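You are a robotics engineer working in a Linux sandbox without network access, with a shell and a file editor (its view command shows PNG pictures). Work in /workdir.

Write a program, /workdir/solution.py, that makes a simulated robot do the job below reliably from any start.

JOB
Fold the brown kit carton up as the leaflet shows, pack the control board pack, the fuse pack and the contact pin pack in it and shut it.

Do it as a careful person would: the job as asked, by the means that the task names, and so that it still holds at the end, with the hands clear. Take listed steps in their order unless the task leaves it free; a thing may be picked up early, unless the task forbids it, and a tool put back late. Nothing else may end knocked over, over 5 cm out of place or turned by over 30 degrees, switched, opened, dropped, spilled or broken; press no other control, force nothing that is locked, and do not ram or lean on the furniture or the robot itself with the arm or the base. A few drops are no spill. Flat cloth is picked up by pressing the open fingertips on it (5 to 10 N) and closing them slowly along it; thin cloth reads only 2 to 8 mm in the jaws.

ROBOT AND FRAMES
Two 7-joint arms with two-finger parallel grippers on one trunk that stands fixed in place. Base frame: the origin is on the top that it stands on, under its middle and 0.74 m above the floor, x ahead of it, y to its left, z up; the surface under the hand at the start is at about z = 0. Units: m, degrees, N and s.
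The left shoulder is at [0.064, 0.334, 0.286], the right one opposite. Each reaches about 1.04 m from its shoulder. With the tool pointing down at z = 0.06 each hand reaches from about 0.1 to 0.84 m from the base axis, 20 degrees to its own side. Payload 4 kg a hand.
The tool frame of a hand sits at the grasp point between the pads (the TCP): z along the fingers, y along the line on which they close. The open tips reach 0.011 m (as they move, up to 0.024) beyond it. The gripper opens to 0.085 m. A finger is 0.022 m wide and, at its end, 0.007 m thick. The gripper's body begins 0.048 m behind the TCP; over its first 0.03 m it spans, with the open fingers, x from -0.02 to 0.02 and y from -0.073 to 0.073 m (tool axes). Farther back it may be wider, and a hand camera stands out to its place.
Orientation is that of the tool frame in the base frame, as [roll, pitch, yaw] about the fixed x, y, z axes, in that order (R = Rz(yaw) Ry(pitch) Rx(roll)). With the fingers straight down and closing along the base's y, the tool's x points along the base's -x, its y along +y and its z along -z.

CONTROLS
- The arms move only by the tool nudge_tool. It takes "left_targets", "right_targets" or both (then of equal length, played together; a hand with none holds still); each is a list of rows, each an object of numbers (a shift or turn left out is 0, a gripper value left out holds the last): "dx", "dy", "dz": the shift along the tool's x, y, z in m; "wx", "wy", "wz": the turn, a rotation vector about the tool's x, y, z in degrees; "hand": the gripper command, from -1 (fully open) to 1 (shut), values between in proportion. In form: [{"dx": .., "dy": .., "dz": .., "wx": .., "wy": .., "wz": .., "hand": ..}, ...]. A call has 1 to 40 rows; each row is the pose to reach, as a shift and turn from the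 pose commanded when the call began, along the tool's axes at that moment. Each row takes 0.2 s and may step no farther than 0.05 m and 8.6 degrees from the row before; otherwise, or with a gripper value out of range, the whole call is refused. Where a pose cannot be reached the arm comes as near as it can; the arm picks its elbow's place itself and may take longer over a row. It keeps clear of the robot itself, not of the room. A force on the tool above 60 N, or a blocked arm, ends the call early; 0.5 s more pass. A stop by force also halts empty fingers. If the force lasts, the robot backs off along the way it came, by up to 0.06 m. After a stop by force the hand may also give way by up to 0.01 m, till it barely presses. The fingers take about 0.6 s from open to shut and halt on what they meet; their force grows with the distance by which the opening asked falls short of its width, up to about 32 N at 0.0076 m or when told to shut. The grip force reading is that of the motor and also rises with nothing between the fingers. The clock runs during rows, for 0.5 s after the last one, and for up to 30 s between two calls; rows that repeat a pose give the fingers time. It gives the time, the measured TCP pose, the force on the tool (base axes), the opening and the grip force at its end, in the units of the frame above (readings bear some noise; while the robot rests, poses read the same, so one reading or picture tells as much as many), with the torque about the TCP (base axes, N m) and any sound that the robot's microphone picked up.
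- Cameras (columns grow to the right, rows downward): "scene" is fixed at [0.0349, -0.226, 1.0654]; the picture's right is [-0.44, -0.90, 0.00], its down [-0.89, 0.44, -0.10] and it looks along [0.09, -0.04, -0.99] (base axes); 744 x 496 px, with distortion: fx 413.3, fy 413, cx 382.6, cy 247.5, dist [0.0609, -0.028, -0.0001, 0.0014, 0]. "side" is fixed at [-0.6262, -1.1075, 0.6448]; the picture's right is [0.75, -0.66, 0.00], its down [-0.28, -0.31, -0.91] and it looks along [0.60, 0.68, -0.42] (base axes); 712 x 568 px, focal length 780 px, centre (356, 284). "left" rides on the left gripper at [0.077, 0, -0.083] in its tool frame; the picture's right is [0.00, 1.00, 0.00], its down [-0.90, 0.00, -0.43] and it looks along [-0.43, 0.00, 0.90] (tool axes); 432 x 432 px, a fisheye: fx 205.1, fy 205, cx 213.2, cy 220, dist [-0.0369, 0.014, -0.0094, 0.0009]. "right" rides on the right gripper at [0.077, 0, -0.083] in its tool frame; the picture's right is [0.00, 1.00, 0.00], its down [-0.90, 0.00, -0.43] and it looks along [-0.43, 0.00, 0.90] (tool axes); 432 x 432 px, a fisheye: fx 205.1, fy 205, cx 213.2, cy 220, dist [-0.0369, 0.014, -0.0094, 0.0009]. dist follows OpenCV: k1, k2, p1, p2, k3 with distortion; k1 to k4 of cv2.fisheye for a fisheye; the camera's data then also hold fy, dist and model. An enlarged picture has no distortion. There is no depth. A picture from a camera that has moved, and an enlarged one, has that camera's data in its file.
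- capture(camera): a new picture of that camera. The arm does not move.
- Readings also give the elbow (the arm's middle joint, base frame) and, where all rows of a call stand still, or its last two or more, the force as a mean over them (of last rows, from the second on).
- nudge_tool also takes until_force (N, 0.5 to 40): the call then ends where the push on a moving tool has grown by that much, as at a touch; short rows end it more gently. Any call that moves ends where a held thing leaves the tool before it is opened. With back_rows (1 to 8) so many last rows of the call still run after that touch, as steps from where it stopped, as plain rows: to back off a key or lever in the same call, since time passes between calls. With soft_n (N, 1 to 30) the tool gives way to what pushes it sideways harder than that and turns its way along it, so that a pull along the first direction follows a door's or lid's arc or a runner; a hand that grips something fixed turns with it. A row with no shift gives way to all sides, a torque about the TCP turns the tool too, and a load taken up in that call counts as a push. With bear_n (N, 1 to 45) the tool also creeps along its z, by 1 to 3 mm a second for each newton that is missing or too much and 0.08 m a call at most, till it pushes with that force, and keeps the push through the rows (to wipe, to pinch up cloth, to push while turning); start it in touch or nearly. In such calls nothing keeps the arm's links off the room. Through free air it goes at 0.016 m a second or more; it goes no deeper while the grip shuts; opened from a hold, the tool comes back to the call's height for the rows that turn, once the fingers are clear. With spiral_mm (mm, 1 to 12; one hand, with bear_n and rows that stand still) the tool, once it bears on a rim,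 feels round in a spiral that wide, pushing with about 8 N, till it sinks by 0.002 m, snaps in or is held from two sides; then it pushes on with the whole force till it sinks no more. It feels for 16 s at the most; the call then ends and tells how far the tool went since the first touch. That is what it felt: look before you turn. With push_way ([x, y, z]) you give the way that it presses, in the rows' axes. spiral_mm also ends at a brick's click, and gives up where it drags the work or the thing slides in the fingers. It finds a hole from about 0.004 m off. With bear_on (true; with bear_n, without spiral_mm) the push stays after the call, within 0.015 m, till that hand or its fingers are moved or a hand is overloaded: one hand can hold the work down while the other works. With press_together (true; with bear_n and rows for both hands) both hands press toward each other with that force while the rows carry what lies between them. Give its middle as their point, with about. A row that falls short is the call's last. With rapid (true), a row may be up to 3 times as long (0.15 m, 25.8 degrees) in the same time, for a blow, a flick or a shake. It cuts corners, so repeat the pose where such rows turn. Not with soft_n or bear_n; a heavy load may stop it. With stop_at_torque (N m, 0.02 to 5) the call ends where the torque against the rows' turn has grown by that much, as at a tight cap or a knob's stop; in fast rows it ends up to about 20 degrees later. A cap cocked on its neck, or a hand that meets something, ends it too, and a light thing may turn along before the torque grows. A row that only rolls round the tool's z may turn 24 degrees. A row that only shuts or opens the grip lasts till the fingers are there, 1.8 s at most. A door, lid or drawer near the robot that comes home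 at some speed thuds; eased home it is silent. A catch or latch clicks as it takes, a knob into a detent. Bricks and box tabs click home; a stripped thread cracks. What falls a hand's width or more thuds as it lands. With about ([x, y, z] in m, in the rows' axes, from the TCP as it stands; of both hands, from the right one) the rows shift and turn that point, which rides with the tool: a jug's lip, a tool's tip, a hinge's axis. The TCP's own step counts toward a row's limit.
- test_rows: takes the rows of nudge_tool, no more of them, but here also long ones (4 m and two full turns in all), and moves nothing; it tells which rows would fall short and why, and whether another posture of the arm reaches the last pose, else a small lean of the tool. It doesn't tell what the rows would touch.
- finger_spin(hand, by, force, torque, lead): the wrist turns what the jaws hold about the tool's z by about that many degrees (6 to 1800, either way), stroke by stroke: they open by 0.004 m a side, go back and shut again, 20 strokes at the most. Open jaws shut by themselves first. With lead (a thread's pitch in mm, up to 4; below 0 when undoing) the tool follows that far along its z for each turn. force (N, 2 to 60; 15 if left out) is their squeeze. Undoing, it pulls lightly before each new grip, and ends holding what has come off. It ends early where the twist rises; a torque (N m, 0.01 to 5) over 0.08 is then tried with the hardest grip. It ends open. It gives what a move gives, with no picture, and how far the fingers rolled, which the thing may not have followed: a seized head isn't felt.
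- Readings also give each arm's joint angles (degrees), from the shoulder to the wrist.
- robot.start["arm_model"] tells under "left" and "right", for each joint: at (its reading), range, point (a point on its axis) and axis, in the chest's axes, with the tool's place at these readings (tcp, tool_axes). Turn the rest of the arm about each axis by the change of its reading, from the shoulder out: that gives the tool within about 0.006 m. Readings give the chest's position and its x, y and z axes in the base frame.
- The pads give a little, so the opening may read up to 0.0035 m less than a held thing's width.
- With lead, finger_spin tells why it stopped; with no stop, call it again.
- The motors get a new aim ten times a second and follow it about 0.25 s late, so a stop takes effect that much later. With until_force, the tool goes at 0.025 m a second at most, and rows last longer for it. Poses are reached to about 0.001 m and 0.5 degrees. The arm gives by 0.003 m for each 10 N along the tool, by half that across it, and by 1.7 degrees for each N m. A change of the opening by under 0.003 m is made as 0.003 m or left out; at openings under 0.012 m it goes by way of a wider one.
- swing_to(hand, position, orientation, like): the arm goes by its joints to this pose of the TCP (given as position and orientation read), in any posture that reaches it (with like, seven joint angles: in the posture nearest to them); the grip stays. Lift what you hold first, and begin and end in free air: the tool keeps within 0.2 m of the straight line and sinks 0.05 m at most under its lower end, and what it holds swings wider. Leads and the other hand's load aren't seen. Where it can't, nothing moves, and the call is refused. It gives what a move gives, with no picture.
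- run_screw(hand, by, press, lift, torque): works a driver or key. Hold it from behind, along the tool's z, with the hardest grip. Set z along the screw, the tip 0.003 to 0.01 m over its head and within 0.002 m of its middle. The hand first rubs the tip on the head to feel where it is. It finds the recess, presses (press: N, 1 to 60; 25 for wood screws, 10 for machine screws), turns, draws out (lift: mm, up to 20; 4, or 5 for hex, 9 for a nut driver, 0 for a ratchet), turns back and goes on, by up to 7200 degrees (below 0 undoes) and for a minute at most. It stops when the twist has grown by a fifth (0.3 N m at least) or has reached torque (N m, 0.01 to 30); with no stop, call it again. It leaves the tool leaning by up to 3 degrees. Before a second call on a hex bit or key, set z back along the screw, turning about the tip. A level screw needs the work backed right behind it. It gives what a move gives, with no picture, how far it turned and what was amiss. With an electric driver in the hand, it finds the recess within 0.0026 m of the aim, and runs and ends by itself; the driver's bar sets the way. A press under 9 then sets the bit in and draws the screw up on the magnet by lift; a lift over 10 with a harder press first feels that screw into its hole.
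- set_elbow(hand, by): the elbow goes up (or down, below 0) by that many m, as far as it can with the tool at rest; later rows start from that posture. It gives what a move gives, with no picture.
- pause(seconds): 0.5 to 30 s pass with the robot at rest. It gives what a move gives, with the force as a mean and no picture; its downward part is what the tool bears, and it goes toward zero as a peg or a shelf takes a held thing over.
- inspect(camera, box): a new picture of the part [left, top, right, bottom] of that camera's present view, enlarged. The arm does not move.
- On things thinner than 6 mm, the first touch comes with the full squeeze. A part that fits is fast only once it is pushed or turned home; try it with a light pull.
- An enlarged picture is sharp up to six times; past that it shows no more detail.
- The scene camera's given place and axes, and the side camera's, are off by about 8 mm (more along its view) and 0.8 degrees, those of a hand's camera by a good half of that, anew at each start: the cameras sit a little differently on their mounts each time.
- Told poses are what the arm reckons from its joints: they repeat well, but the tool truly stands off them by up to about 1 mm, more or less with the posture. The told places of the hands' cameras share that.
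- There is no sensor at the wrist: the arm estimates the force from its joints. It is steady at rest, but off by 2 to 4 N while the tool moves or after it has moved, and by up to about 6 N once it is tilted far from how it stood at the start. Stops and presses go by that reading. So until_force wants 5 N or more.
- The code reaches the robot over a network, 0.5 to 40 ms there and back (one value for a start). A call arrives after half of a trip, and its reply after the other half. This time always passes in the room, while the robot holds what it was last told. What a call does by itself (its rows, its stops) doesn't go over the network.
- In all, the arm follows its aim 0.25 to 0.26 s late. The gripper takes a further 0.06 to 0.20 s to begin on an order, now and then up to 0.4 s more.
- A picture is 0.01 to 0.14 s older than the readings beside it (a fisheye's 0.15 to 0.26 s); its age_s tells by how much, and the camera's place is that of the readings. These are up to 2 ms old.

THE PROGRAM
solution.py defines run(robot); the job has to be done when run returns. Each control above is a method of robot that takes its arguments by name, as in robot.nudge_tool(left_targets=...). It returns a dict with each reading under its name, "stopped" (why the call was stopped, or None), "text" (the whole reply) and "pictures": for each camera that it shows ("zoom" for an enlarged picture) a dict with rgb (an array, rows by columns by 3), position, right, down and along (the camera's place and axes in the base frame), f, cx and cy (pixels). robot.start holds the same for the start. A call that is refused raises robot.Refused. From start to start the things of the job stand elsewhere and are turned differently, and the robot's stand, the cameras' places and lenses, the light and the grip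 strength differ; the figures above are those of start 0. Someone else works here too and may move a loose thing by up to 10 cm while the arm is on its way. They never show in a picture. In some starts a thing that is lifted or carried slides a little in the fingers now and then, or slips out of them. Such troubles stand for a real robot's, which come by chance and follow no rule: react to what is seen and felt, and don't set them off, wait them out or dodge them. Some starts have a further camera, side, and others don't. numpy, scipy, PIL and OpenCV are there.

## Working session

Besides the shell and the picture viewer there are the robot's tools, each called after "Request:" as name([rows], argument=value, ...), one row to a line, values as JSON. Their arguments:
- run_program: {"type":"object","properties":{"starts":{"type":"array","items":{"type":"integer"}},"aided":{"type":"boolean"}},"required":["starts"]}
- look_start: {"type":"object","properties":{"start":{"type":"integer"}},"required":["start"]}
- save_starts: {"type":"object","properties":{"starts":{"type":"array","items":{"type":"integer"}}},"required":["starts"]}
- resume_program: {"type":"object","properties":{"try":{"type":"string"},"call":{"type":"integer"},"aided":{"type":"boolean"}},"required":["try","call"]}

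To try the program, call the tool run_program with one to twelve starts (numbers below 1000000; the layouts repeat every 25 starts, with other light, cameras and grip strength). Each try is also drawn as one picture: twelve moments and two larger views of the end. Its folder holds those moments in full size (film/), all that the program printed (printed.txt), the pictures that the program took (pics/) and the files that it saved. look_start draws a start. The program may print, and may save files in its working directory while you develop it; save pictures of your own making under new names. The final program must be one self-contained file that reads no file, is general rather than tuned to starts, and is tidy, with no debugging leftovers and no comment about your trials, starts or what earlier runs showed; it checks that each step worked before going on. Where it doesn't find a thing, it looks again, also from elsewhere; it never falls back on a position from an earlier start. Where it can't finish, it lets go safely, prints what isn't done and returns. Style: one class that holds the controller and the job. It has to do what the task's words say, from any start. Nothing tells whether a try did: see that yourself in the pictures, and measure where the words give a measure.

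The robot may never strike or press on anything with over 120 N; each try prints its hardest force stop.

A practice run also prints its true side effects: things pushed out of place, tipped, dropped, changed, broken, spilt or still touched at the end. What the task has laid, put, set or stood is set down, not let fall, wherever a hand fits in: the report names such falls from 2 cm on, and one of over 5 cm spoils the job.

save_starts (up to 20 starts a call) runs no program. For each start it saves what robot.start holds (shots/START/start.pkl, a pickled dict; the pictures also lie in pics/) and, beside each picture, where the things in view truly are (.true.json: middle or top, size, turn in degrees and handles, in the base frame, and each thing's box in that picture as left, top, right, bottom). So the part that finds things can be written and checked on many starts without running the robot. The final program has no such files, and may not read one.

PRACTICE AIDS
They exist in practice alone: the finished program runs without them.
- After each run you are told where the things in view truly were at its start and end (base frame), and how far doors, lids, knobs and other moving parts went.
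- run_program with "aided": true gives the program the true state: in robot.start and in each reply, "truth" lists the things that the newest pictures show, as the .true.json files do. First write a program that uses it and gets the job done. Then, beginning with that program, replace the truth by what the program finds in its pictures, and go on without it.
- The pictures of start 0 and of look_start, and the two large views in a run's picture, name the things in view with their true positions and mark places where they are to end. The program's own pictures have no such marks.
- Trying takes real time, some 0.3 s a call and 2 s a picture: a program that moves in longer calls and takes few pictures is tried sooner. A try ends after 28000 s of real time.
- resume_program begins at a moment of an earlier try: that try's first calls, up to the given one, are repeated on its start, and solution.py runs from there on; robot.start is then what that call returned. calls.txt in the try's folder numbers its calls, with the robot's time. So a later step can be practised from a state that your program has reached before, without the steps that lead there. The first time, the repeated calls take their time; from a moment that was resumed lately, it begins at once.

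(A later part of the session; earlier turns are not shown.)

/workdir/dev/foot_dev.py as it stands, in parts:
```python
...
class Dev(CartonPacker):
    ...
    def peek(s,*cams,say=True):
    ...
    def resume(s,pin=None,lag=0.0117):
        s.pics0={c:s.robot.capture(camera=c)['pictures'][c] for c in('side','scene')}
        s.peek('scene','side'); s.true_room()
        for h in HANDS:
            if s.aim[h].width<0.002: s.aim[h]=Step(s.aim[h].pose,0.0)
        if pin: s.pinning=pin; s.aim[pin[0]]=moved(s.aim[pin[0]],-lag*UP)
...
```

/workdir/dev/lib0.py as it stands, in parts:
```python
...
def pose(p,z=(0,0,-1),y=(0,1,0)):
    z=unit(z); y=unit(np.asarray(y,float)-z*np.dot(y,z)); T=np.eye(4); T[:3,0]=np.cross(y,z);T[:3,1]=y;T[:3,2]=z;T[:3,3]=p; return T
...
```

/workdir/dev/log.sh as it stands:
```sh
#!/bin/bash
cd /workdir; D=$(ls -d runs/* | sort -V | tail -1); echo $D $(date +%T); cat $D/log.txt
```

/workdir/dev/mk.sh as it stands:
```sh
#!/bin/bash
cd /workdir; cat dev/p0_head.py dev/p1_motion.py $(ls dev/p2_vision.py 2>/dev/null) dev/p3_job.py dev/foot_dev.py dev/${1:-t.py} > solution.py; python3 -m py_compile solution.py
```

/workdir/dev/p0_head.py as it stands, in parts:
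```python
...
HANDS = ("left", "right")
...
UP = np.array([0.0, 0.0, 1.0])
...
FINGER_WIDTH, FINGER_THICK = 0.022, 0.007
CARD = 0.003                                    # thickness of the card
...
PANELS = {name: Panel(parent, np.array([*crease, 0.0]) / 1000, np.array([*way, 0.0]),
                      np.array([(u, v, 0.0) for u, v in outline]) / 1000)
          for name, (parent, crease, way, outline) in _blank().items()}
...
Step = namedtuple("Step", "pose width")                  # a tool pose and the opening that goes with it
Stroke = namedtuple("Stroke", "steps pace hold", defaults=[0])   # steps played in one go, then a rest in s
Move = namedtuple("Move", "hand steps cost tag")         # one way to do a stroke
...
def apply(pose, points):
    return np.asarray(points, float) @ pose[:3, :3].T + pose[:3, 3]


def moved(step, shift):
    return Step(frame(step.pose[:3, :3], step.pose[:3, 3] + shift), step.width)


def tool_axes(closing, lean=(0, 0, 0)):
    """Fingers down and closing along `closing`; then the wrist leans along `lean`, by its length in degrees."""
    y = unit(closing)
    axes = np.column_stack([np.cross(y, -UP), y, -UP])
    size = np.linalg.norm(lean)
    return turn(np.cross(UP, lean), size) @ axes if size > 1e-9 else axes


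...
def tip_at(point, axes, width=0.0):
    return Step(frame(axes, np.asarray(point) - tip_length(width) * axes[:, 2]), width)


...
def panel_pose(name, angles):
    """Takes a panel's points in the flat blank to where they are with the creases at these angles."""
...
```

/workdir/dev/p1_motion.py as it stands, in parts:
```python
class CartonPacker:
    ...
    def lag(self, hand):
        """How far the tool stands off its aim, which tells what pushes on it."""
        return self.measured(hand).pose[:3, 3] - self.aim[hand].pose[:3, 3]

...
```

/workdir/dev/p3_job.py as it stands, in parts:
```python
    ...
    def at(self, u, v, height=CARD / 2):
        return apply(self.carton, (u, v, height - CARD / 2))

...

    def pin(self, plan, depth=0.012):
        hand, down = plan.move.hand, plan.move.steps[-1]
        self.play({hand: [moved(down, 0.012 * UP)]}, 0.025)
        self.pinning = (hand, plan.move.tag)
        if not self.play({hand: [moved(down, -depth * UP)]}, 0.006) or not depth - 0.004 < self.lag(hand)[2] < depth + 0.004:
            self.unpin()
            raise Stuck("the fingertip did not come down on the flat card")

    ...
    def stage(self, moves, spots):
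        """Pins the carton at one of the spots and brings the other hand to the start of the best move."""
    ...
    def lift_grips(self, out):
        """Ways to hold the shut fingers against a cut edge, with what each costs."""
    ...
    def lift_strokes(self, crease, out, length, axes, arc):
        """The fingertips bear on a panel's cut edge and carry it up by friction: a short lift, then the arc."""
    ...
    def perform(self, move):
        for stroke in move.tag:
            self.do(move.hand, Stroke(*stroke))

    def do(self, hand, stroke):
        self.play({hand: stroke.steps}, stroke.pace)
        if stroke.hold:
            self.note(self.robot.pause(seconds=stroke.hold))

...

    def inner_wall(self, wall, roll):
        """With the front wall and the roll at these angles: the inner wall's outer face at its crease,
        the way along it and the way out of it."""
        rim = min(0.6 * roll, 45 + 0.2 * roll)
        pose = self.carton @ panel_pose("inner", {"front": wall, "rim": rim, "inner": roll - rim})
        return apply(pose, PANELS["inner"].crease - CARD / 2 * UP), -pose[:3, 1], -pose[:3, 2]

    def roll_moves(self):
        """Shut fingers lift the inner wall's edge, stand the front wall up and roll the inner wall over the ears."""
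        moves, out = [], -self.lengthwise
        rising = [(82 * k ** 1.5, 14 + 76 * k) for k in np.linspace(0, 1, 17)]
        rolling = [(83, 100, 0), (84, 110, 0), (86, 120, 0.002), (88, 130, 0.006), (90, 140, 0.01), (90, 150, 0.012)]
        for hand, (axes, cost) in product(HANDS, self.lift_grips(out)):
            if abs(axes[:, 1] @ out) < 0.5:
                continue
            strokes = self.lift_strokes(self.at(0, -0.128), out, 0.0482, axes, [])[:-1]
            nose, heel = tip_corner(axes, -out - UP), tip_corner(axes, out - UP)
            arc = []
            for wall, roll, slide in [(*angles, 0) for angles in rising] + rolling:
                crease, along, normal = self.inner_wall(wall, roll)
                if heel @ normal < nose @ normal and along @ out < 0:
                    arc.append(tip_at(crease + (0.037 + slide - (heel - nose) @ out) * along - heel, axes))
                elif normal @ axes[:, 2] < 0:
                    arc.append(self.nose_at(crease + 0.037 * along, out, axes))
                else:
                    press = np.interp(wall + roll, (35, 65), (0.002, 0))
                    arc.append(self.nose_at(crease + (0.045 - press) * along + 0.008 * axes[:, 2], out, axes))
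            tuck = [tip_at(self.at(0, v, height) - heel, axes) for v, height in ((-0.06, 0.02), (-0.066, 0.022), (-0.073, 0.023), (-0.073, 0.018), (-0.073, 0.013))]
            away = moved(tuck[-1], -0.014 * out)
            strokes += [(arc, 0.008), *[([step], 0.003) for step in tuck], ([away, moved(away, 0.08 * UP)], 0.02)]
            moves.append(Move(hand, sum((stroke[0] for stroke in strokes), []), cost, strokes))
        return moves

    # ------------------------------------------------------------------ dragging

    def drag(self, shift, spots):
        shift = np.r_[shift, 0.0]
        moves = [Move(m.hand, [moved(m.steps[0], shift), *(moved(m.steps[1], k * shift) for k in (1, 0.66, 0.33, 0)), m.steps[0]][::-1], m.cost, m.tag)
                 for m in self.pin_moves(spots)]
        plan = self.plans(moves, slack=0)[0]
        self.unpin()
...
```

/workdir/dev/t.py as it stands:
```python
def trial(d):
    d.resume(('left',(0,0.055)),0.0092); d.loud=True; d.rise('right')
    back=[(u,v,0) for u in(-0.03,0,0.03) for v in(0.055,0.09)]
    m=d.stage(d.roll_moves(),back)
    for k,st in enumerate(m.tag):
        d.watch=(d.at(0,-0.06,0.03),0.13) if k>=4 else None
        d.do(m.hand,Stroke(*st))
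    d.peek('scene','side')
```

```bash
cd /workdir; dev/log.sh | sed "s/'far back ear': 8...., //; s/, 'near back ear': 8...//"
```

```text
runs/030_start5 10:05:45
#4 t334 TRUE [ 0.256  -0.0186] 2.9 {'rim': 4.9, 'inner': 2.7, 'far side': 77.2, 'far front ear': 84.2, 'far back ear': 84.0, 'near side': 79.3, 'near front ear': 85.0}
  #5 t335 r tip [  0.2 -74.1  90.7] lag [-0.2 -0.3  0.7] F [-1.  1. -1.] w 0.0 
  #6 t342 l tip [-9.6 47.9 89.6] lag [-0.1 -0.8 -0.3] F [ 1. -1. -1.] w 0.0 
  #9 t346 l tip [-10.4  84.   20.9] lag [-0.6 -0.1 -0.5] F [1. 0. 1.] w 0.0 
  #10 t348 l tip [-10.1  84.    6.8] lag [-0.3 -0.   9.3] F [-0.  3. 28.] w 0.0 
#10 stage right [-0.17, -0.07, -0.98, 0.0, -1.0, 0.0] [ 26.  18.  -4. 131.   0.  42. -28.] pin ('left', (0, 0.09)) [-0.35, -0.35, -0.87, 0.0, -1.0, 0.0] F [-0.2, 2.7, 27.6] 17s
  #11 t349 r tip [ -11.5 -192.    13.9] lag [-0.7  0.2 -0.1] F [ 1.  0. -1.] w 0.0 
  #12 t351 r tip [ -14.9 -185.8    2.3] lag [ -3.8 -10.2   0.3] F [  0. -20.   3.] w 0.0 
  #13 t353 r tip [ -14.7 -177.5   23.5] lag [-3.6 -7.5  1.1] F [ -1. -15.   5.] w 0.0 
  #15 t358 r tip [ -12.2 -185.3    2.7] lag [-1.3 -6.9  0.7] F [  3. -17.   3.] w 0.0 
  #16 t366 r tip [ -9.7 -41.7  25.5] lag [1.1 2.8 2.5] F [1. 5. 4.] w 0.0 
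      {'front': 87.8, 'rim': 89.8, 'inner': 54.3, 'far side': 89.4, 'far front ear': 89.5, 'far back ear': 84.0, 'near side': 89.4, 'near front ear': 89.5}
  #18 t368 r tip [ -9.9 -47.8  22.6] lag [0.9 4.9 1.2] F [-0.  8.  1.] w 0.0 
      {'front': 88.6, 'rim': 94.6, 'inner': 62.1, 'far side': 89.6, 'far front ear': 89.9, 'far back ear': 84.0, 'near side': 89.6, 'near front ear': 89.9}
  #20 t369 r tip [-10.2 -52.   23.1] lag [ 0.6  6.6 -0.3] F [ 1. 13. -4.] w 0.0 
      {'front': 88.7, 'rim': 94.9, 'inner': 64.7, 'far side': 89.7, 'far front ear': 89.8, 'far back ear': 83.9, 'near side': 89.7, 'near front ear': 89.8}
  #22 t370 r tip [ -9.  -55.2  24.1] lag [ 1.7 10.3 -0.3] F [ 0. 18. -4.] w 0.0 
      {'front': 88.7, 'rim': 94.9, 'inner': 64.8, 'far side': 89.7, 'far front ear': 89.5, 'far back ear': 83.9, 'near side': 89.7, 'near front ear': 89.5}
  #24 t371 r tip [ -9.  -55.4  24. ] lag [ 1.7 10.2  4.6] F [-1. 16.  6.] w 0.0 
      {'front': 88.7, 'rim': 94.8, 'inner': 64.9, 'far side': 89.7, 'far front ear': 89.5, 'far back ear': 83.9, 'near side': 89.7, 'near front ear': 89.5}
  #26 t372 r tip [ -8.7 -55.   22.4] lag [ 2.  10.6  8. ] F [-2. 17. 16.] w 0.0 
      {'front': 88.7, 'rim': 94.9, 'inner': 64.9, 'far side': 89.7, 'far front ear': 89.5, 'far back ear': 83.9, 'near side': 89.7, 'near front ear': 89.5}
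  #28 t373 r tip [-10.8 -52.5  94.5] lag [ 0.  -0.5  0.1] F [-0.  0. -1.] w 0.0 
      {'front': 49.7, 'rim': 54.2, 'inner': 35.0, 'far side': 83.1, 'far front ear': 84.4, 'far back ear': 83.9, 'near side': 82.7, 'near front ear': 85.1}
#31 t373 TRUE [ 0.2542 -0.0228] 1.3 {'front': 49.7, 'rim': 54.2, 'inner': 35.0, 'far side': 83.1, 'far front ear': 84.4, 'far back ear': 83.9, 'near side': 82.7, 'near front ear': 85.1}
```

```bash
cd /workdir; python3 - <<'E'
s=open('/workdir/dev/p3_job.py').read()
s=s.replace("((-0.06, 0.02), (-0.066, 0.022), (-0.073, 0.023), (-0.073, 0.018), (-0.073, 0.013))","((-0.049, 0.009), (-0.057, 0.011), (-0.064, 0.013), (-0.071, 0.015), (-0.078, 0.016), (-0.084, 0.017), (-0.076, 0.006))")
s=s.replace("if abs(axes[:, 1] @ out) < 0.5:","if abs(axes[:, 1] @ out) < 0.5 or axes[:, 2] @ out < 0.2:")
s=s.replace("(90, 150, 0.012)]","(90, 150, 0.015)]").replace("away = moved(tuck[-1], -0.014 * out)","away = moved(tuck[-1], -0.02 * out)")
open('/workdir/dev/p3_job.py','w').write(s)
E
sed -i 's/for v in(0.055,0.09)/for v in(0.03,0.055)/' dev/t.py
dev/mk.sh
```

```text
(no output)
```

Request:
resume_program(try="runs/022_start5", call=145, aided=true)

```text
start 5: the program ran to its end; ended at 335 s after 5 calls; force stops 0; side effects: kit is still touched; picture: runs/031_start5/film.png
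truly, at the start (base frame, m): brown kit carton middle [0.224, -0.134, 0.002], turned -3.0 degrees; control board pack middle [0.197, 0.263, 0.01], turned 39.0 degrees; brown kit carton inside top [0.224, -0.132, 0.003], turned -3.0 degrees; fuse pack middle [0.318, 0.268, 0.009], turned -61.0 degrees; contact pin pack middle [0.278, -0.442, 0.009], turned 5.0 degrees; brown kit carton right lid wing middle [0.34, 0.059, 0.002], turned to 0.0 degrees (shut 90.0, open 0.0); brown kit carton right back ear middle [0.344, -0.04, 0.002], turned to 0.0 degrees (shut 90.0, open 0.0); brown kit carton right front ear middle [0.333, -0.243, 0.002], turned to -0.0 degrees (shut 90.0, open 0.0); brown kit carton right side middle [0.339, -0.14, 0.002], turned to 0.0 degrees (shut 90.0, open 0.0); brown kit carton lid middle [0.234, 0.062, 0.002], turned to 0.0 degrees (shut 90.0, open 0.0); brown kit carton back wall middle [0.229, -0.034, 0.002], turned to -0.0 degrees (shut 90.0, open 0.0); brown kit carton lid flap middle [0.239, 0.153, 0.002], turned to 0.0 degrees (shut 90.0, open 0.0); brown kit carton inner wall middle [0.215, -0.289, 0.002], turned to 0.0 degrees (shut 90.0, open 0.0); brown kit carton wall top middle [0.217, -0.262, 0.002], turned to -0.0 degrees (shut 90.0, open 0.0); brown kit carton front wall middle [0.218, -0.235, 0.002], turned to -0.0 degrees (shut 90.0, open 0.0); brown kit carton left lid wing middle [0.129, 0.071, 0.002], turned to 0.0 degrees (shut 90.0, open 0.0)
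truly, at the end (base frame, m): brown kit carton middle [0.256, -0.019, 0.001], turned 3.0 degrees; control board pack middle [0.198, 0.316, 0.01], turned 3.0 degrees; brown kit carton inside top [0.256, -0.017, 0.003], turned 3.0 degrees; fuse pack middle [0.336, 0.287, 0.009], turned -65.0 degrees; contact pin pack middle [0.278, -0.442, 0.009], turned 5.0 degrees; brown kit carton back wall middle [0.251, 0.082, 0.002], turned to 0.3 degrees (shut 90.0, open 0.0); brown kit carton left back ear middle [0.183, 0.054, 0.03], turned to 84.0 degrees (shut 90.0, open 0.0); brown kit carton right back ear middle [0.323, 0.061, 0.031], turned to 84.0 degrees (shut 90.0, open 0.0); brown kit carton right front ear middle [0.328, -0.092, 0.031], turned to 84.2 degrees (shut 90.0, open 0.0); brown kit carton left front ear middle [0.192, -0.098, 0.031], turned to 85.0 degrees (shut 90.0, open 0.0); brown kit carton left side middle [0.16, -0.024, 0.025], turned to 79.3 degrees (shut 90.0, open 0.0); brown kit carton right side middle [0.353, -0.014, 0.025], turned to 77.2 degrees (shut 90.0, open 0.0); brown kit carton front wall middle [0.261, -0.12, 0.002], turned to 0.2 degrees (shut 90.0, open 0.0); brown kit carton wall top middle [0.262, -0.147, 0.002], turned to 4.9 degrees (shut 90.0, open 0.0); brown kit carton inner wall middle [0.264, -0.174, 0.006], turned to 2.7 degrees (shut 90.0, open 0.0); brown kit carton lid middle [0.246, 0.177, 0.002], turned to -0.3 degrees (shut 90.0, open 0.0)
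truly, parts that move: brown kit carton right lid wing turns from 90 (shut) to 0 (open) degrees: 0 at the start, 0 to 0 on the way, 0 at the end; brown kit carton right back ear turns from 90 (shut) to 0 (open) degrees: 0 at the start, 0 to 84 on the way, 84 at the end; brown kit carton right front ear turns from 90 (shut) to 0 (open) degrees: -0 at the start, -0 to 84.2 on the way, 84.2 at the end; brown kit carton right side turns from 90 (shut) to 0 (open) degrees: 0 at the start, 0 to 77.2 on the way, 77.2 at the end; brown kit carton lid turns from 90 (shut) to 0 (open) degrees: 0 at the start, -0.3 to 0 on the way, -0.3 at the end; brown kit carton back wall turns from 90 (shut) to 0 (open) degrees: -0 at the start, -0 to 0.3 on the way, 0.3 at the end; brown kit carton lid flap turns from 90 (shut) to 0 (open) degrees: 0 at the start, 0 to 0 on the way, 0 at the end; brown kit carton inner wall turns from 90 (shut) to 0 (open) degrees: 0 at the start, 0 to 2.7 on the way, 2.7 at the end
```

```bash
cd /workdir; dev/log.sh | sed "s/'far back ear': 8...., //; s/, 'near back ear': 8...//"
```

```text
runs/031_start5 10:08:03
#4 t334 TRUE [ 0.256  -0.0186] 2.9 {'rim': 4.9, 'inner': 2.7, 'far side': 77.2, 'far front ear': 84.2, 'far back ear': 84.0, 'near side': 79.3, 'near front ear': 85.0}
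  #5 t335 r tip [  0.4 -73.8  90.7] lag [0.  0.  0.7] F [-1.  1. -0.] w 0.0 
STUCK the two hands cannot both reach the carton
```

```bash
cd /workdir; python3 - <<'E'
s=open('/workdir/dev/p3_job.py').read()
s=s.replace("if abs(axes[:, 1] @ out) < 0.5 or axes[:, 2] @ out < 0.2:","if abs(axes[:, 1] @ out) < 0.5:")
a=s.index("            tuck = [tip_at"); b=s.index('    # ------------------------------------------------------------------ dragging')
new='''            back = arc[-2:15:-2]
            strokes += [(arc, 0.008, 6), (back + [moved(back[-1], 0.03 * UP), moved(back[-1], 0.05 * UP + 0.03 * out)], 0.015)]
            moves.append(Move(hand, sum((stroke[0] for stroke in strokes), []), cost, strokes))
        return moves

    def lock_moves(self):
        """The open hand takes the front wall and the inner wall between its fingers and squeezes the tabs home."""
        moves, out = [], -self.lengthwise
        for hand, sign, slant, tilt, offset in product(HANDS, (1, -1), (0, -10, 10), (12, 0), (0, 0.03)):
            def grip(wall, roll, reach, lean, width=None):
                axes = tool_axes(sign * out, (tilt * out + slant * self.across) * lean)
                outward = sign * axes[:, 1]
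                crease, along, normal = self.inner_wall(wall, roll)
                tip = crease + reach * along + offset * self.across + FINGER_THICK * outward * (normal @ outward > 0)
                width = width or (self.at(0, -0.0785) - tip) @ out / (outward @ out)
                return tip_at(tip + width / 2 * outward, axes, width)

            rise = [grip(48 + 30 * k, 88 + 20 * k, 0.038, 1, 0.056) for k in np.linspace(0, 1, 6)]
            start = moved(rise[0], 0.015 * out)
            over = [grip(90, 125, 0.037, 0.8), grip(90, 142, 0.038, 0.4), grip(90, 157, 0.04, 0)]
            shut = tip_at(self.at(offset, -0.0735, 0.013), over[-1].pose[:3, :3], 0.0095)
            strokes = [([moved(start, 0.05 * UP), start], 0.025), (rise, 0.01), (over[:1], 0.005), (over[1:], 0.005), ([shut], 0.003), ([Step(shut.pose, 0.0)], 0.003, 0.5)]
            moves.append(Move(hand, sum((stroke[0] for stroke in strokes), []), (slant / 16) ** 2 + (12 - tilt) / 12 + 10 * offset, strokes))
        return moves

'''
open('/workdir/dev/p3_job.py','w').write(s[:a]+new+s[b:])
E
cat > dev/t.py <<'E'
def trial(d):
    d.resume(('left',(0,0.055)),0.0092); d.loud=True; d.rise('right')
    back=[(u,v,0) for u in(-0.03,0,0.03) for v in(0.055,0.09)]
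    d.perform(d.stage(d.roll_moves(),back)); d.peek('scene','side')
    d.watch=(d.at(0,-0.06,0.03),0.13)
    m=d.stage(d.lock_moves(),back); d.perform(m); h=m.hand
    for k in range(4):
        if d.sounds: break
        d.do(h,Stroke([moved(d.aim[h],-0.004*UP)],0.002))
    d.do(h,Stroke([Step(moved(d.aim[h],d.lag(h)).pose,0.03)],0.005))
    d.do(h,Stroke([moved(d.aim[h],0.09*UP)],0.02)); d.peek('scene','side')
E
dev/mk.sh
```

```text
(no output)
```

Request:
resume_program(try="runs/022_start5", call=145, aided=true)

```text
start 5: the program ran to its end; ended at 395 s after 49 calls; force stops 0; side effects: kit back is still touched; picture: runs/032_start5/film.png
truly, at the start (base frame, m): brown kit carton middle [0.224, -0.134, 0.002], turned -3.0 degrees; control board pack middle [0.197, 0.263, 0.01], turned 39.0 degrees; brown kit carton inside top [0.224, -0.132, 0.003], turned -3.0 degrees; fuse pack middle [0.318, 0.268, 0.009], turned -61.0 degrees; contact pin pack middle [0.278, -0.442, 0.009], turned 5.0 degrees; brown kit carton right lid wing middle [0.34, 0.059, 0.002], turned to 0.0 degrees (shut 90.0, open 0.0); brown kit carton right back ear middle [0.344, -0.04, 0.002], turned to 0.0 degrees (shut 90.0, open 0.0); brown kit carton right front ear middle [0.333, -0.243, 0.002], turned to -0.0 degrees (shut 90.0, open 0.0); brown kit carton right side middle [0.339, -0.14, 0.002], turned to 0.0 degrees (shut 90.0, open 0.0); brown kit carton lid middle [0.234, 0.062, 0.002], turned to 0.0 degrees (shut 90.0, open 0.0); brown kit carton back wall middle [0.229, -0.034, 0.002], turned to -0.0 degrees (shut 90.0, open 0.0); brown kit carton lid flap middle [0.239, 0.153, 0.002], turned to 0.0 degrees (shut 90.0, open 0.0); brown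 kit carton inner wall middle [0.215, -0.289, 0.002], turned to 0.0 degrees (shut 90.0, open 0.0); brown kit carton wall top middle [0.217, -0.262, 0.002], turned to -0.0 degrees (shut 90.0, open 0.0); brown kit carton front wall middle [0.218, -0.235, 0.002], turned to -0.0 degrees (shut 90.0, open 0.0); brown kit carton left lid wing middle [0.129, 0.071, 0.002], turned to 0.0 degrees (shut 90.0, open 0.0)
truly, at the end (base frame, m): brown kit carton middle [0.254, -0.018, 0.001], turned 2.0 degrees; control board pack middle [0.198, 0.319, 0.01], turned 2.0 degrees; brown kit carton inside top [0.254, -0.016, 0.003], turned 2.0 degrees; fuse pack middle [0.339, 0.289, 0.009], turned -66.0 degrees; contact pin pack middle [0.278, -0.442, 0.009], turned 5.0 degrees; brown kit carton back wall middle [0.251, 0.083, 0.001], turned to 0.1 degrees (shut 90.0, open 0.0); brown kit carton left back ear middle [0.184, 0.056, 0.029], turned to 84.0 degrees (shut 90.0, open 0.0); brown kit carton right back ear middle [0.32, 0.06, 0.028], turned to 83.9 degrees (shut 90.0, open 0.0); brown kit carton inner wall middle [0.257, -0.103, 0.058], turned to 38.6 degrees (shut 90.0, open 0.0); brown kit carton wall top middle [0.257, -0.124, 0.042], turned to 56.7 degrees (shut 90.0, open 0.0); brown kit carton lid middle [0.248, 0.178, 0.002], turned to -0.0 degrees (shut 90.0, open 0.0); brown kit carton right front ear middle [0.322, -0.092, 0.029], turned to 84.4 degrees (shut 90.0, open 0.0); brown kit carton front wall middle [0.257, -0.11, 0.02], turned to 50.9 degrees (shut 90.0, open 0.0); brown kit carton left side middle [0.16, -0.021, 0.025], turned to 82.7 degrees (shut 90.0, open 0.0); brown kit carton right side middle [0.349, -0.015, 0.025], turned to 83.1 degrees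 (shut 90.0, open 0.0); brown kit carton left front ear middle [0.191, -0.095, 0.029], turned to 85.1 degrees (shut 90.0, open 0.0)
truly, parts that move: brown kit carton right lid wing turns from 90 (shut) to 0 (open) degrees: 0 at the start, 0 to 0.1 on the way, 0.1 at the end; brown kit carton right back ear turns from 90 (shut) to 0 (open) degrees: 0 at the start, 0 to 84 on the way, 83.9 at the end; brown kit carton right front ear turns from 90 (shut) to 0 (open) degrees: -0 at the start, -0 to 110.4 on the way, 84.4 at the end; brown kit carton right side turns from 90 (shut) to 0 (open) degrees: 0 at the start, 0 to 90 on the way, 83.1 at the end; brown kit carton lid turns from 90 (shut) to 0 (open) degrees: 0 at the start, -0.3 to 0.1 on the way, -0 at the end; brown kit carton back wall turns from 90 (shut) to 0 (open) degrees: -0 at the start, -0 to 0.3 on the way, 0.1 at the end; brown kit carton lid flap turns from 90 (shut) to 0 (open) degrees: 0 at the start, 0 to 0 on the way, 0 at the end; brown kit carton inner wall turns from 90 (shut) to 0 (open) degrees: 0 at the start, 0 to 69.7 on the way, 38.6 at the end
```

```bash
cd /workdir; dev/log.sh | sed "s/'far back ear': 8...., //; s/, 'near back ear': 8...//"
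```

```text
runs/032_start5 10:11:48
#4 t334 TRUE [ 0.256  -0.0186] 2.9 {'rim': 4.9, 'inner': 2.7, 'far side': 77.2, 'far front ear': 84.2, 'far back ear': 84.0, 'near side': 79.3, 'near front ear': 85.0}
  #5 t335 r tip [  0.  -73.2  90.6] lag [-0.4  0.6  0.6] F [-1.  1. -1.] w 0.0 
  #6 t341 l tip [-9.8 47.9 89.6] lag [-0.3 -0.8 -0.3] F [ 1.  0. -1.] w 0.0 
  #9 t345 l tip [-10.   83.9  20.7] lag [-0.2 -0.2 -0.7] F [ 0. -1. -1.] w 0.0 
  #10 t346 l tip [-10.1  83.8   6.8] lag [-0.3 -0.2  9.3] F [-0.  1. 28.] w 0.0 
#10 stage right [-0.17, -0.07, -0.98, 0.0, -1.0, 0.0] [ 26.  18.  -4. 131.  -0.  42. -27.] pin ('left', (0, 0.09)) [-0.35, -0.35, -0.87, 0.0, -1.0, 0.0] F [-0.5, 1.4, 27.8] 15s
  #11 t348 r tip [ -10.7 -192.7   13.5] lag [ 0.1 -0.5 -0.4] F [0. 1. 0.] w 0.0 
  #12 t350 r tip [ -14.6 -185.7    2.6] lag [ -3.6 -10.1   0.6] F [  0. -22.   4.] w 0.0 
  #13 t351 r tip [ -14.4 -177.4   23.4] lag [-3.4 -7.5  1. ] F [ -1. -16.   6.] w 0.0 
  #15 t357 r tip [ -12.3 -185.3    2.7] lag [-1.5 -7.   0.7] F [  3. -18.   2.] w 0.0 
  #16 t365 r tip [-10.3 -40.3  22.9] lag [0.5 2.7 2.5] F [0. 3. 6.] w 0.0 
  #18 t374 r tip [-11.4 -77.4 105. ] lag [-0.6 -0.1  0. ] F [-0.  1. -1.] w 0.0 
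#20 t374 TRUE [ 0.254  -0.0166] 1.7 {'front': 50.0, 'rim': 56.3, 'inner': 25.4, 'far side': 83.1, 'far front ear': 84.4, 'far back ear': 84.0, 'near side': 82.7, 'near front ear': 85.1}
#22 stage right [-0.17, 0.21, -0.96, -0.0, -1.0, -0.0] [ 11.  18. -14. 127. -16.  41. -10.] pin ('left', (0, 0.09)) [-0.35, -0.36, -0.87, 0.0, -1.0, 0.0] F [0.0, 5.6, 28.6] 7s
  #23 t380 r tip [  29.2 -130.3   63.5] lag [-0.1  0.2 -0.3] F [-0.  0.  0.] w 0.0561 
      {'front': 50.0, 'rim': 56.2, 'inner': 25.4, 'far side': 83.1, 'far front ear': 84.4, 'far back ear': 84.0, 'near side': 82.7, 'near front ear': 85.1}
  #25 t382 r tip [ 29.8 -70.2  45.6] lag [0.3 0.7 1.4] F [ 0. -2.  3.] w 0.0567 
      {'front': 91.3, 'rim': 67.3, 'inner': 28.7, 'far side': 87.5, 'far front ear': 110.4, 'far back ear': 84.0, 'near side': 87.5, 'near front ear': 110.6}
  #27 t383 r tip [ 29.9 -58.9  28.9] lag [0.2 0.  0.4] F [-0.  0.  1.] w 0.0405 
      {'front': 88.3, 'rim': 87.6, 'inner': 36.1, 'far side': 88.8, 'far front ear': 90.9, 'far back ear': 83.9, 'near side': 88.8, 'near front ear': 90.9}
  #29 t384 r tip [ 30.  -66.2  17.9] lag [-0.1 -0.4  3.1] F [ 0. -2.  6.] w 0.0252 
      {'front': 88.8, 'rim': 97.4, 'inner': 55.9, 'far side': 90.0, 'far front ear': 89.6, 'far back ear': 83.9, 'near side': 90.0, 'near front ear': 89.6}
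  #31 t386 r tip [ 30.3 -68.4  17.1] lag [0.2 4.9 3.8] F [-2.  6.  7.] w 0.0207 
      {'front': 88.7, 'rim': 93.4, 'inner': 66.9, 'far side': 89.8, 'far front ear': 89.5, 'far back ear': 83.9, 'near side': 89.8, 'near front ear': 89.5}
  #33 t386 r tip [ 30.3 -68.5  17.1] lag [0.2 4.7 3.8] F [-2.  6.  8.] w 0.0207 
      {'front': 88.7, 'rim': 92.6, 'inner': 68.1, 'far side': 89.7, 'far front ear': 89.5, 'far back ear': 83.9, 'near side': 89.8, 'near front ear': 89.5}
  #36 t388 r tip [ 30.5 -68.8  17. ] lag [0.3 4.4 7.8] F [-3.  5. 19.] w 0.0204 
      {'front': 88.7, 'rim': 92.2, 'inner': 68.6, 'far side': 89.7, 'far front ear': 89.5, 'far back ear': 83.9, 'near side': 89.7, 'near front ear': 89.5}
  #38 t389 r tip [ 30.5 -69.   17. ] lag [ 0.3  4.2 11.8] F [-5.  4. 28.] w 0.0204 
      {'front': 88.7, 'rim': 91.9, 'inner': 69.0, 'far side': 89.7, 'far front ear': 89.5, 'far back ear': 83.9, 'near side': 89.7, 'near front ear': 89.5}
  #40 t390 r tip [ 30.5 -69.   17. ] lag [ 0.3  4.1 15.8] F [-6.  0. 39.] w 0.0204 
      {'front': 88.7, 'rim': 91.7, 'inner': 69.4, 'far side': 89.7, 'far front ear': 89.5, 'far back ear': 83.9, 'near side': 89.7, 'near front ear': 89.5}
  #42 t391 r tip [ 30.9 -68.6  15.4] lag [ 0.8  4.4 18.1] F [-7.  1. 43.] w 0.0207 
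      {'front': 88.7, 'rim': 91.5, 'inner': 69.7, 'far side': 89.7, 'far front ear': 89.5, 'far back ear': 83.9, 'near side': 89.7, 'near front ear': 89.5}
  #44 t393 r tip [ 30.5 -68.1  15.9] lag [-0.4  0.9 -0.1] F [ 0.  3. -1.] w 0.03 
      {'front': 88.4, 'rim': 90.7, 'inner': 62.2, 'far side': 89.4, 'far front ear': 89.5, 'far back ear': 83.9, 'near side': 89.4, 'near front ear': 89.5}
  #46 t395 r tip [ 30.3 -69.  106.1] lag [-0.5  0.   0.1] F [-1.  1. -1.] w 0.0297 
      {'front': 50.9, 'rim': 56.7, 'inner': 38.6, 'far side': 83.1, 'far front ear': 84.4, 'far back ear': 83.9, 'near side': 82.7, 'near front ear': 85.1}
#49 t395 TRUE [ 0.2542 -0.0178] 1.8 {'front': 50.9, 'rim': 56.7, 'inner': 38.6, 'far side': 83.1, 'far front ear': 84.4, 'far back ear': 83.9, 'near side': 82.7, 'near front ear': 85.1}
```

```bash
cd /workdir
python3 - <<'E'
s=open('/workdir/dev/p3_job.py').read()
s=s.replace("if abs(axes[:, 1] @ out) < 0.5:","if abs(axes[:, 1] @ out) < 0.5 or axes[:, 2] @ out < 0.2:")
s=s.replace('''            back = arc[-2:15:-2]
            strokes += [(arc, 0.008, 6), (back + [moved(back[-1], 0.03 * UP), moved(back[-1], 0.05 * UP + 0.03 * out)], 0.015)]
''','''            tuck = [tip_at(self.at(0, v, height) - heel, axes) for v, height in ((-0.047, 0.007), (-0.055, 0.0105), (-0.061, 0.012), (-0.067, 0.013), (-0.073, 0.014), (-0.079, 0.015), (-0.085, 0.016), (-0.091, 0.016), (-0.078, 0.006))]
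            away = moved(tuck[-1], -0.02 * out)
            strokes += [(arc, 0.008), *[([step], 0.003) for step in tuck], ([away, moved(away, 0.08 * UP)], 0.02)]
''')
s=s.replace("def pin(self, plan, depth=0.012)","def pin(self, plan, depth=0.016)").replace("not depth - 0.004 <","not depth - 0.006 <")
open('/workdir/dev/p3_job.py','w').write(s)
E
cat > dev/t.py <<'E'
def trial(d):
    d.resume(('left',(0,0.055)),0.0092); d.loud=True; d.rise('right')
    back=[(u,v,0) for u in(0,) for v in(0.06,0.075,0.09)]
    m=d.stage(d.roll_moves(),back)
    for k,st in enumerate(m.tag):
        d.watch=(d.at(0,-0.06,0.03),0.13) if k>=4 else None
        d.do(m.hand,Stroke(*st))
    d.peek('scene','side')
E
dev/mk.sh; cat > dev/log.sh <<'E'
#!/bin/bash
cd /workdir; D=$(ls -d runs/* | sort -V | tail -1); echo $D $(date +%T); cat $D/log.txt | sed "s/'//g; s/front ear/fe/g; s/back ear/be/g; s/far /f/g; s/near /n/g; s/: / /g"
E
```

```text
(no output)
```

Request:
resume_program(try="runs/022_start5", call=145, aided=true)

```text
start 5: the program ran to its end; ended at 377 s after 39 calls; force stops 0; side effects: kit back is still touched; picture: runs/033_start5/film.png
truly, at the start (base frame, m): brown kit carton middle [0.224, -0.134, 0.002], turned -3.0 degrees; control board pack middle [0.197, 0.263, 0.01], turned 39.0 degrees; brown kit carton inside top [0.224, -0.132, 0.003], turned -3.0 degrees; fuse pack middle [0.318, 0.268, 0.009], turned -61.0 degrees; contact pin pack middle [0.278, -0.442, 0.009], turned 5.0 degrees; brown kit carton right lid wing middle [0.34, 0.059, 0.002], turned to 0.0 degrees (shut 90.0, open 0.0); brown kit carton right back ear middle [0.344, -0.04, 0.002], turned to 0.0 degrees (shut 90.0, open 0.0); brown kit carton right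 front ear middle [0.333, -0.243, 0.002], turned to -0.0 degrees (shut 90.0, open 0.0); brown kit carton right side middle [0.339, -0.14, 0.002], turned to 0.0 degrees (shut 90.0, open 0.0); brown kit carton lid middle [0.234, 0.062, 0.002], turned to 0.0 degrees (shut 90.0, open 0.0); brown kit carton back wall middle [0.229, -0.034, 0.002], turned to -0.0 degrees (shut 90.0, open 0.0); brown kit carton lid flap middle [0.239, 0.153, 0.002], turned to 0.0 degrees (shut 90.0, open 0.0); brown kit carton inner wall middle [0.215, -0.289, 0.002], turned to 0.0 degrees (shut 90.0, open 0.0); brown kit carton wall top middle [0.217, -0.262, 0.002], turned to -0.0 degrees (shut 90.0, open 0.0); brown kit carton front wall middle [0.218, -0.235, 0.002], turned to -0.0 degrees (shut 90.0, open 0.0); brown kit carton left lid wing middle [0.129, 0.071, 0.002], turned to 0.0 degrees (shut 90.0, open 0.0)
truly, at the end (base frame, m): brown kit carton middle [0.257, -0.027, 0.001], turned 3.0 degrees; control board pack middle [0.198, 0.318, 0.01], turned 2.0 degrees; brown kit carton inside top [0.257, -0.025, 0.003], turned 3.0 degrees; fuse pack middle [0.34, 0.288, 0.009], turned -66.0 degrees; contact pin pack middle [0.278, -0.442, 0.009], turned 5.0 degrees; brown kit carton back wall middle [0.253, 0.074, 0.001], turned to 0.1 degrees (shut 90.0, open 0.0); brown kit carton inner wall middle [0.261, -0.112, 0.059], turned to 36.9 degrees (shut 90.0, open 0.0); brown kit carton left back ear middle [0.186, 0.046, 0.029], turned to 84.0 degrees (shut 90.0, open 0.0); brown kit carton right back ear middle [0.321, 0.052, 0.028], turned to 83.9 degrees (shut 90.0, open 0.0); brown kit carton wall top middle [0.262, -0.132, 0.042], turned to 56.0 degrees (shut 90.0, open 0.0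); brown kit carton front wall middle [0.262, -0.119, 0.02], turned to 50.9 degrees (shut 90.0, open 0.0); brown kit carton lid middle [0.248, 0.169, 0.002], turned to 0.0 degrees (shut 90.0, open 0.0); brown kit carton left front ear middle [0.195, -0.105, 0.029], turned to 85.1 degrees (shut 90.0, open 0.0); brown kit carton right front ear middle [0.326, -0.1, 0.029], turned to 84.4 degrees (shut 90.0, open 0.0); brown kit carton left side middle [0.163, -0.031, 0.025], turned to 82.7 degrees (shut 90.0, open 0.0); brown kit carton right side middle [0.352, -0.022, 0.025], turned to 83.1 degrees (shut 90.0, open 0.0)
truly, parts that move: brown kit carton right lid wing turns from 90 (shut) to 0 (open) degrees: 0 at the start, 0 to 0.1 on the way, 0.1 at the end; brown kit carton right back ear turns from 90 (shut) to 0 (open) degrees: 0 at the start, 0 to 84 on the way, 83.9 at the end; brown kit carton right front ear turns from 90 (shut) to 0 (open) degrees: -0 at the start, -0 to 89.5 on the way, 84.4 at the end; brown kit carton right side turns from 90 (shut) to 0 (open) degrees: 0 at the start, 0 to 90 on the way, 83.1 at the end; brown kit carton lid turns from 90 (shut) to 0 (open) degrees: 0 at the start, -0.3 to 0 on the way, 0 at the end; brown kit carton back wall turns from 90 (shut) to 0 (open) degrees: -0 at the start, -0 to 0.4 on the way, 0.1 at the end; brown kit carton lid flap turns from 90 (shut) to 0 (open) degrees: 0 at the start, 0 to 0 on the way, 0 at the end; brown kit carton inner wall turns from 90 (shut) to 0 (open) degrees: 0 at the start, 0 to 66.9 on the way, 36.9 at the end
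```

```bash
cd /workdir; dev/log.sh
```

```text
runs/033_start5 10:16:17
#4 t334 TRUE [ 0.256  -0.0186] 2.9 {rim 4.9, inner 2.7, fside 77.2, ffe 84.2, fbe 84.0, nside 79.3, nfe 85.0, nbe 84.0}
  #5 t335 r tip [  0.4 -73.8  90.7] lag [0.  0.  0.7] F [-1.  1. -0.] w 0.0 
  #6 t340 l tip [-9.8 48.  89.7] lag [-0.3 -0.7 -0.2] F [ 1.  0. -1.] w 0.0 
  #9 t344 l tip [-9.8 84.5 21.1] lag [ 0.   0.4 -0.3] F [ 1.  0. -1.] w 0.0 
  #10 t346 l tip [-9.9 84.7  6.6] lag [-0.2  0.7 13.1] F [-0.  5. 36.] w 0.0 
#10 stage right [0.0, -0.24, -0.97, 0.0, -1.0, 0.0] [ 47.  18.   3. 133.  15.  40. -53.] pin (left, (0, 0.09)) [-0.35, -0.35, -0.87, 0.0, -1.0, 0.0] F [-0.5, 5.0, 36.0] 13s
  #11 t347 r tip [  -0.7 -192.2   12.9] lag [-0.7 -0.2 -0.3] F [-0.  2. -0.] w 0.0 
  #12 t349 r tip [  -4.8 -189.4    1.6] lag [ -4.5 -13.8   0.2] F [  2. -21.   2.] w 0.0 
  #13 t351 r tip [  -4.8 -181.4   23. ] lag [ -4.5 -11.4   1.2] F [ -0. -17.   8.] w 0.0 
  #15 t356 r tip [  -2.6 -189.1    1.7] lag [ -2.4 -10.7   0.4] F [  5. -17.   3.] w 0.0 
  #16 t365 r tip [  0.2 -40.2  18.6] lag [0.1 2.8 1.7] F [-1.  3.  5.] w 0.0 
      {front 88.3, rim 97.4, inner 46.2, fside 90.0, ffe 89.5, fbe 84.0, nside 90.0, nfe 89.5, nbe 84.0}
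  #18 t366 r tip [  0.2 -37.8   7.4] lag [0.2 2.3 2.1] F [-1.  3.  3.] w 0.0 
      {front 88.5, rim 97.5, inner 52.4, fside 90.0, ffe 89.5, fbe 84.0, nside 90.0, nfe 89.5, nbe 84.0}
  #20 t367 r tip [ -0.5 -43.5   8.9] lag [-0.5  4.4  0.1] F [ 0.  6. -1.] w 0.0 
      {front 88.6, rim 97.1, inner 59.0, fside 90.0, ffe 89.5, fbe 84.0, nside 90.0, nfe 89.5, nbe 84.0}
  #22 t368 r tip [  0.4 -47.4  10.8] lag [0.4 6.5 0.6] F [-0. 10. -1.] w 0.0 
      {front 88.7, rim 97.1, inner 61.7, fside 90.0, ffe 89.5, fbe 84.0, nside 90.0, nfe 89.5, nbe 84.0}
  #24 t370 r tip [  0.9 -49.9  11.6] lag [0.7 9.8 0.4] F [-0. 14. -2.] w 0.0 
      {front 88.7, rim 96.8, inner 62.1, fside 90.0, ffe 89.5, fbe 84.0, nside 90.0, nfe 89.5, nbe 84.0}
  #26 t371 r tip [  1.4 -52.7  13.2] lag [ 1.2 12.7  1. ] F [-0. 19. -3.] w 0.0 
      {front 88.7, rim 96.3, inner 62.8, fside 90.0, ffe 89.5, fbe 84.0, nside 90.0, nfe 89.5, nbe 84.0}
  #28 t372 r tip [  1.7 -55.6  14.3] lag [ 1.4 15.7  1.2] F [-0. 24. -3.] w 0.0 
      {front 88.7, rim 95.8, inner 63.5, fside 90.0, ffe 89.5, fbe 84.0, nside 90.0, nfe 89.5, nbe 84.0}
  #30 t373 r tip [  3.2 -58.5  15.3] lag [ 2.9 18.6  1.2] F [-1. 28. -4.] w 0.0 
      {front 88.7, rim 94.9, inner 64.8, fside 90.0, ffe 89.5, fbe 84.0, nside 90.0, nfe 89.5, nbe 84.0}
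  #32 t374 r tip [  3.8 -60.3  16. ] lag [ 3.5 22.6  2. ] F [-2. 31. -1.] w 0.0 
      {front 88.7, rim 94.0, inner 66.1, fside 90.0, ffe 89.5, fbe 84.0, nside 90.0, nfe 89.5, nbe 84.0}
  #34 t376 r tip [  3.2 -59.3  12.1] lag [ 2.9 11.4  7.9] F [ 1. 14. 16.] w 0.0 
      {front 88.7, rim 93.5, inner 66.9, fside 89.9, ffe 89.5, fbe 84.0, nside 89.9, nfe 89.5, nbe 84.0}
  #36 t377 r tip [ -0.4 -51.3  84.4] lag [-0.4 -0.2  0.1] F [ 0.  2. -1.] w 0.0 
      {front 50.9, rim 56.0, inner 36.9, fside 83.1, ffe 84.4, fbe 83.9, nside 82.7, nfe 85.1, nbe 84.0}
#39 t377 TRUE [ 0.2574 -0.0268] 2.7 {front 50.9, rim 56.0, inner 36.9, fside 83.1, ffe 84.4, fbe 83.9, nside 82.7, nfe 85.1, nbe 84.0}
```

```bash
cd /workdir
python3 - <<'E'
s=open('/workdir/dev/p3_job.py').read()
a=s.index('    def inner_wall'); b=s.index('    # ------------------------------------------------------------------ dragging')
new='''    def inner_wall(self, wall, roll):
        """With the front wall and the roll at these angles: the inner wall's outer face at its crease,
        the way along it and the way out of it."""
        rim = np.interp(roll, (0, 20, 110, 180), (0, 10, 20, 65))
        pose = self.carton @ panel_pose("inner", {"front": wall, "rim": rim, "inner": roll - rim})
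        return apply(pose, PANELS["inner"].crease - CARD / 2 * UP), -pose[:3, 1], -pose[:3, 2]

    def bend_moves(self):
        """Shut fingers bend the inner wall's own crease. They bear toward it all the way, which spares the rim's."""
        moves, out = [], -self.lengthwise
        for hand, (axes, cost) in product(HANDS, self.lift_grips(out)):
            arc = []
            for roll in np.linspace(14, 134, 21):
                crease, along, normal = self.inner_wall(0, roll)
                below = np.interp(roll, (45, 100, 135), (0.008, 0.014, 0.018))
                arc.append(crease + 0.04 * along + below * (axes[:, 2] if normal @ axes[:, 2] > 0 else -along))
            strokes = self.lift_strokes(self.at(0, -0.128), out, 0.0482, axes, arc)
            arc = strokes.pop()[0]
            back = arc[-2:8:-2]
            strokes += [(arc[:7], 0.008), (arc[7:14], 0.008), (arc[14:], 0.008, 5), (back + [moved(back[-1], 0.01 * out + 0.05 * UP)], 0.015)]
            moves.append(Move(hand, sum((stroke[0] for stroke in strokes), []), cost, strokes))
        return moves

    def roll_moves(self):
        """The back of the shut fingers stands the front wall up and rolls the inner wall over the ears, till its tabs drop."""
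        moves, out = [], -self.lengthwise
        path = [(84 * k, 78 + 32 * k, 0.029) for k in np.linspace(0, 1, 13)] + [(86, 122, 0.03), (88, 135, 0.031), (90, 150, 0.031), (90, 165, 0.03)]
        for hand, sign, lean, slant in product(HANDS, (1, -1), (4, 14), (0, -10, 10)):
            axes = tool_axes(sign * out, slant * self.across - lean * out)

            def against(point, normal):
                return tip_at(point + 0.0105 * (normal + axes[:, 2]), axes)

            arc = []
            for wall, roll, reach in path:
                crease, along, normal = self.inner_wall(wall, roll)
                arc.append(against(crease + reach * along, normal))
            start = moved(arc[0], 0.018 * out)
            tuck = [against(self.at(0, v, height), -out) for v, height in ((-0.069, 0.024), (-0.075, 0.025), (-0.075, 0.019), (-0.075, 0.013))]
            away = moved(tuck[-1], -0.016 * out)
            strokes = [([moved(start, 0.07 * UP), start], 0.025), (arc[:7], 0.008), (arc[7:13], 0.008), (arc[13:15], 0.005), (arc[15:], 0.005),
                       *[([step], 0.003) for step in tuck], ([away, moved(away, 0.08 * UP)], 0.02)]
            moves.append(Move(hand, sum((stroke[0] for stroke in strokes), []), (slant / 16) ** 2 + (14 - lean) / 10, strokes))
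        return moves

'''
s=s[:a]+new+s[b:]
s=s.replace("def pin(self, plan, depth=0.016)","def pin(self, plan, depth=0.014)")
open('/workdir/dev/p3_job.py','w').write(s)
E
cat > dev/t.py <<'E'
def trial(d):
    d.resume(('left',(0,0.055)),0.0092); d.loud=True; d.rise('right')
    back=[(u,v,0) for u in(0,) for v in(0.055,0.075,0.09)]
    m=d.stage(d.bend_moves(),back)
    for k,st in enumerate(m.tag):
        d.watch=(d.at(0,-0.06,0.03),0.13) if k>=4 else None
        d.do(m.hand,Stroke(*st))
    d.peek('scene','side')
    d.perform(d.stage(d.roll_moves(),back))
    d.peek('scene','side')
E
dev/mk.sh
```

```text
(no output)
```

Request:
resume_program(try="runs/022_start5", call=145, aided=true)

```text
start 5: the program ran to its end; ended at 396 s after 49 calls; force stops 0; side effects: kit back is still touched; picture: runs/034_start5/film.png
truly, at the start (base frame, m): brown kit carton middle [0.224, -0.134, 0.002], turned -3.0 degrees; control board pack middle [0.197, 0.263, 0.01], turned 39.0 degrees; brown kit carton inside top [0.224, -0.132, 0.003], turned -3.0 degrees; fuse pack middle [0.318, 0.268, 0.009], turned -61.0 degrees; contact pin pack middle [0.278, -0.442, 0.009], turned 5.0 degrees; brown kit carton right lid wing middle [0.34, 0.059, 0.002], turned to 0.0 degrees (shut 90.0, open 0.0); brown kit carton right back ear middle [0.344, -0.04, 0.002], turned to 0.0 degrees (shut 90.0, open 0.0); brown kit carton right front ear middle [0.333, -0.243, 0.002], turned to -0.0 degrees (shut 90.0, open 0.0); brown kit carton right side middle [0.339, -0.14, 0.002], turned to 0.0 degrees (shut 90.0, open 0.0); brown kit carton lid middle [0.234, 0.062, 0.002], turned to 0.0 degrees (shut 90.0, open 0.0); brown kit carton back wall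 middle [0.229, -0.034, 0.002], turned to -0.0 degrees (shut 90.0, open 0.0); brown kit carton lid flap middle [0.239, 0.153, 0.002], turned to 0.0 degrees (shut 90.0, open 0.0); brown kit carton inner wall middle [0.215, -0.289, 0.002], turned to 0.0 degrees (shut 90.0, open 0.0); brown kit carton wall top middle [0.217, -0.262, 0.002], turned to -0.0 degrees (shut 90.0, open 0.0); brown kit carton front wall middle [0.218, -0.235, 0.002], turned to -0.0 degrees (shut 90.0, open 0.0); brown kit carton left lid wing middle [0.129, 0.071, 0.002], turned to 0.0 degrees (shut 90.0, open 0.0)
truly, at the end (base frame, m): brown kit carton middle [0.255, -0.017, 0.001], turned 2.0 degrees; control board pack middle [0.198, 0.317, 0.01], turned 2.0 degrees; brown kit carton inside top [0.255, -0.016, 0.003], turned 2.0 degrees; fuse pack middle [0.338, 0.288, 0.009], turned -66.0 degrees; contact pin pack middle [0.278, -0.442, 0.009], turned 5.0 degrees; brown kit carton back wall middle [0.251, 0.083, 0.001], turned to 0.1 degrees (shut 90.0, open 0.0); brown kit carton left back ear middle [0.183, 0.056, 0.03], turned to 84.0 degrees (shut 90.0, open 0.0); brown kit carton right back ear middle [0.323, 0.061, 0.031], turned to 83.9 degrees (shut 90.0, open 0.0); brown kit carton left front ear middle [0.19, -0.096, 0.031], turned to 84.9 degrees (shut 90.0, open 0.0); brown kit carton right front ear middle [0.326, -0.091, 0.031], turned to 84.1 degrees (shut 90.0, open 0.0); brown kit carton lid middle [0.248, 0.179, 0.002], turned to 0.0 degrees (shut 90.0, open 0.0); brown kit carton front wall middle [0.259, -0.118, 0.002], turned to -0.0 degrees (shut 90.0, open 0.0); brown kit carton inner wall middle [0.26, -0.157, 0.025], turned to 55.6 degrees (shut 90.0, open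 0.0); brown kit carton left side middle [0.159, -0.021, 0.025], turned to 79.3 degrees (shut 90.0, open 0.0); brown kit carton wall top middle [0.26, -0.145, 0.002], turned to 12.4 degrees (shut 90.0, open 0.0); brown kit carton right side middle [0.352, -0.014, 0.025], turned to 77.2 degrees (shut 90.0, open 0.0)
truly, parts that move: brown kit carton right lid wing turns from 90 (shut) to 0 (open) degrees: 0 at the start, 0 to 0 on the way, 0 at the end; brown kit carton right back ear turns from 90 (shut) to 0 (open) degrees: 0 at the start, 0 to 84 on the way, 83.9 at the end; brown kit carton right front ear turns from 90 (shut) to 0 (open) degrees: -0 at the start, -0 to 84.2 on the way, 84.1 at the end; brown kit carton right side turns from 90 (shut) to 0 (open) degrees: 0 at the start, 0 to 77.2 on the way, 77.2 at the end; brown kit carton lid turns from 90 (shut) to 0 (open) degrees: 0 at the start, -0.3 to 0 on the way, 0 at the end; brown kit carton back wall turns from 90 (shut) to 0 (open) degrees: -0 at the start, -0 to 2.5 on the way, 0.1 at the end; brown kit carton lid flap turns from 90 (shut) to 0 (open) degrees: 0 at the start, 0 to 0 on the way, 0 at the end; brown kit carton inner wall turns from 90 (shut) to 0 (open) degrees: 0 at the start, 0 to 98.7 on the way, 55.6 at the end
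```

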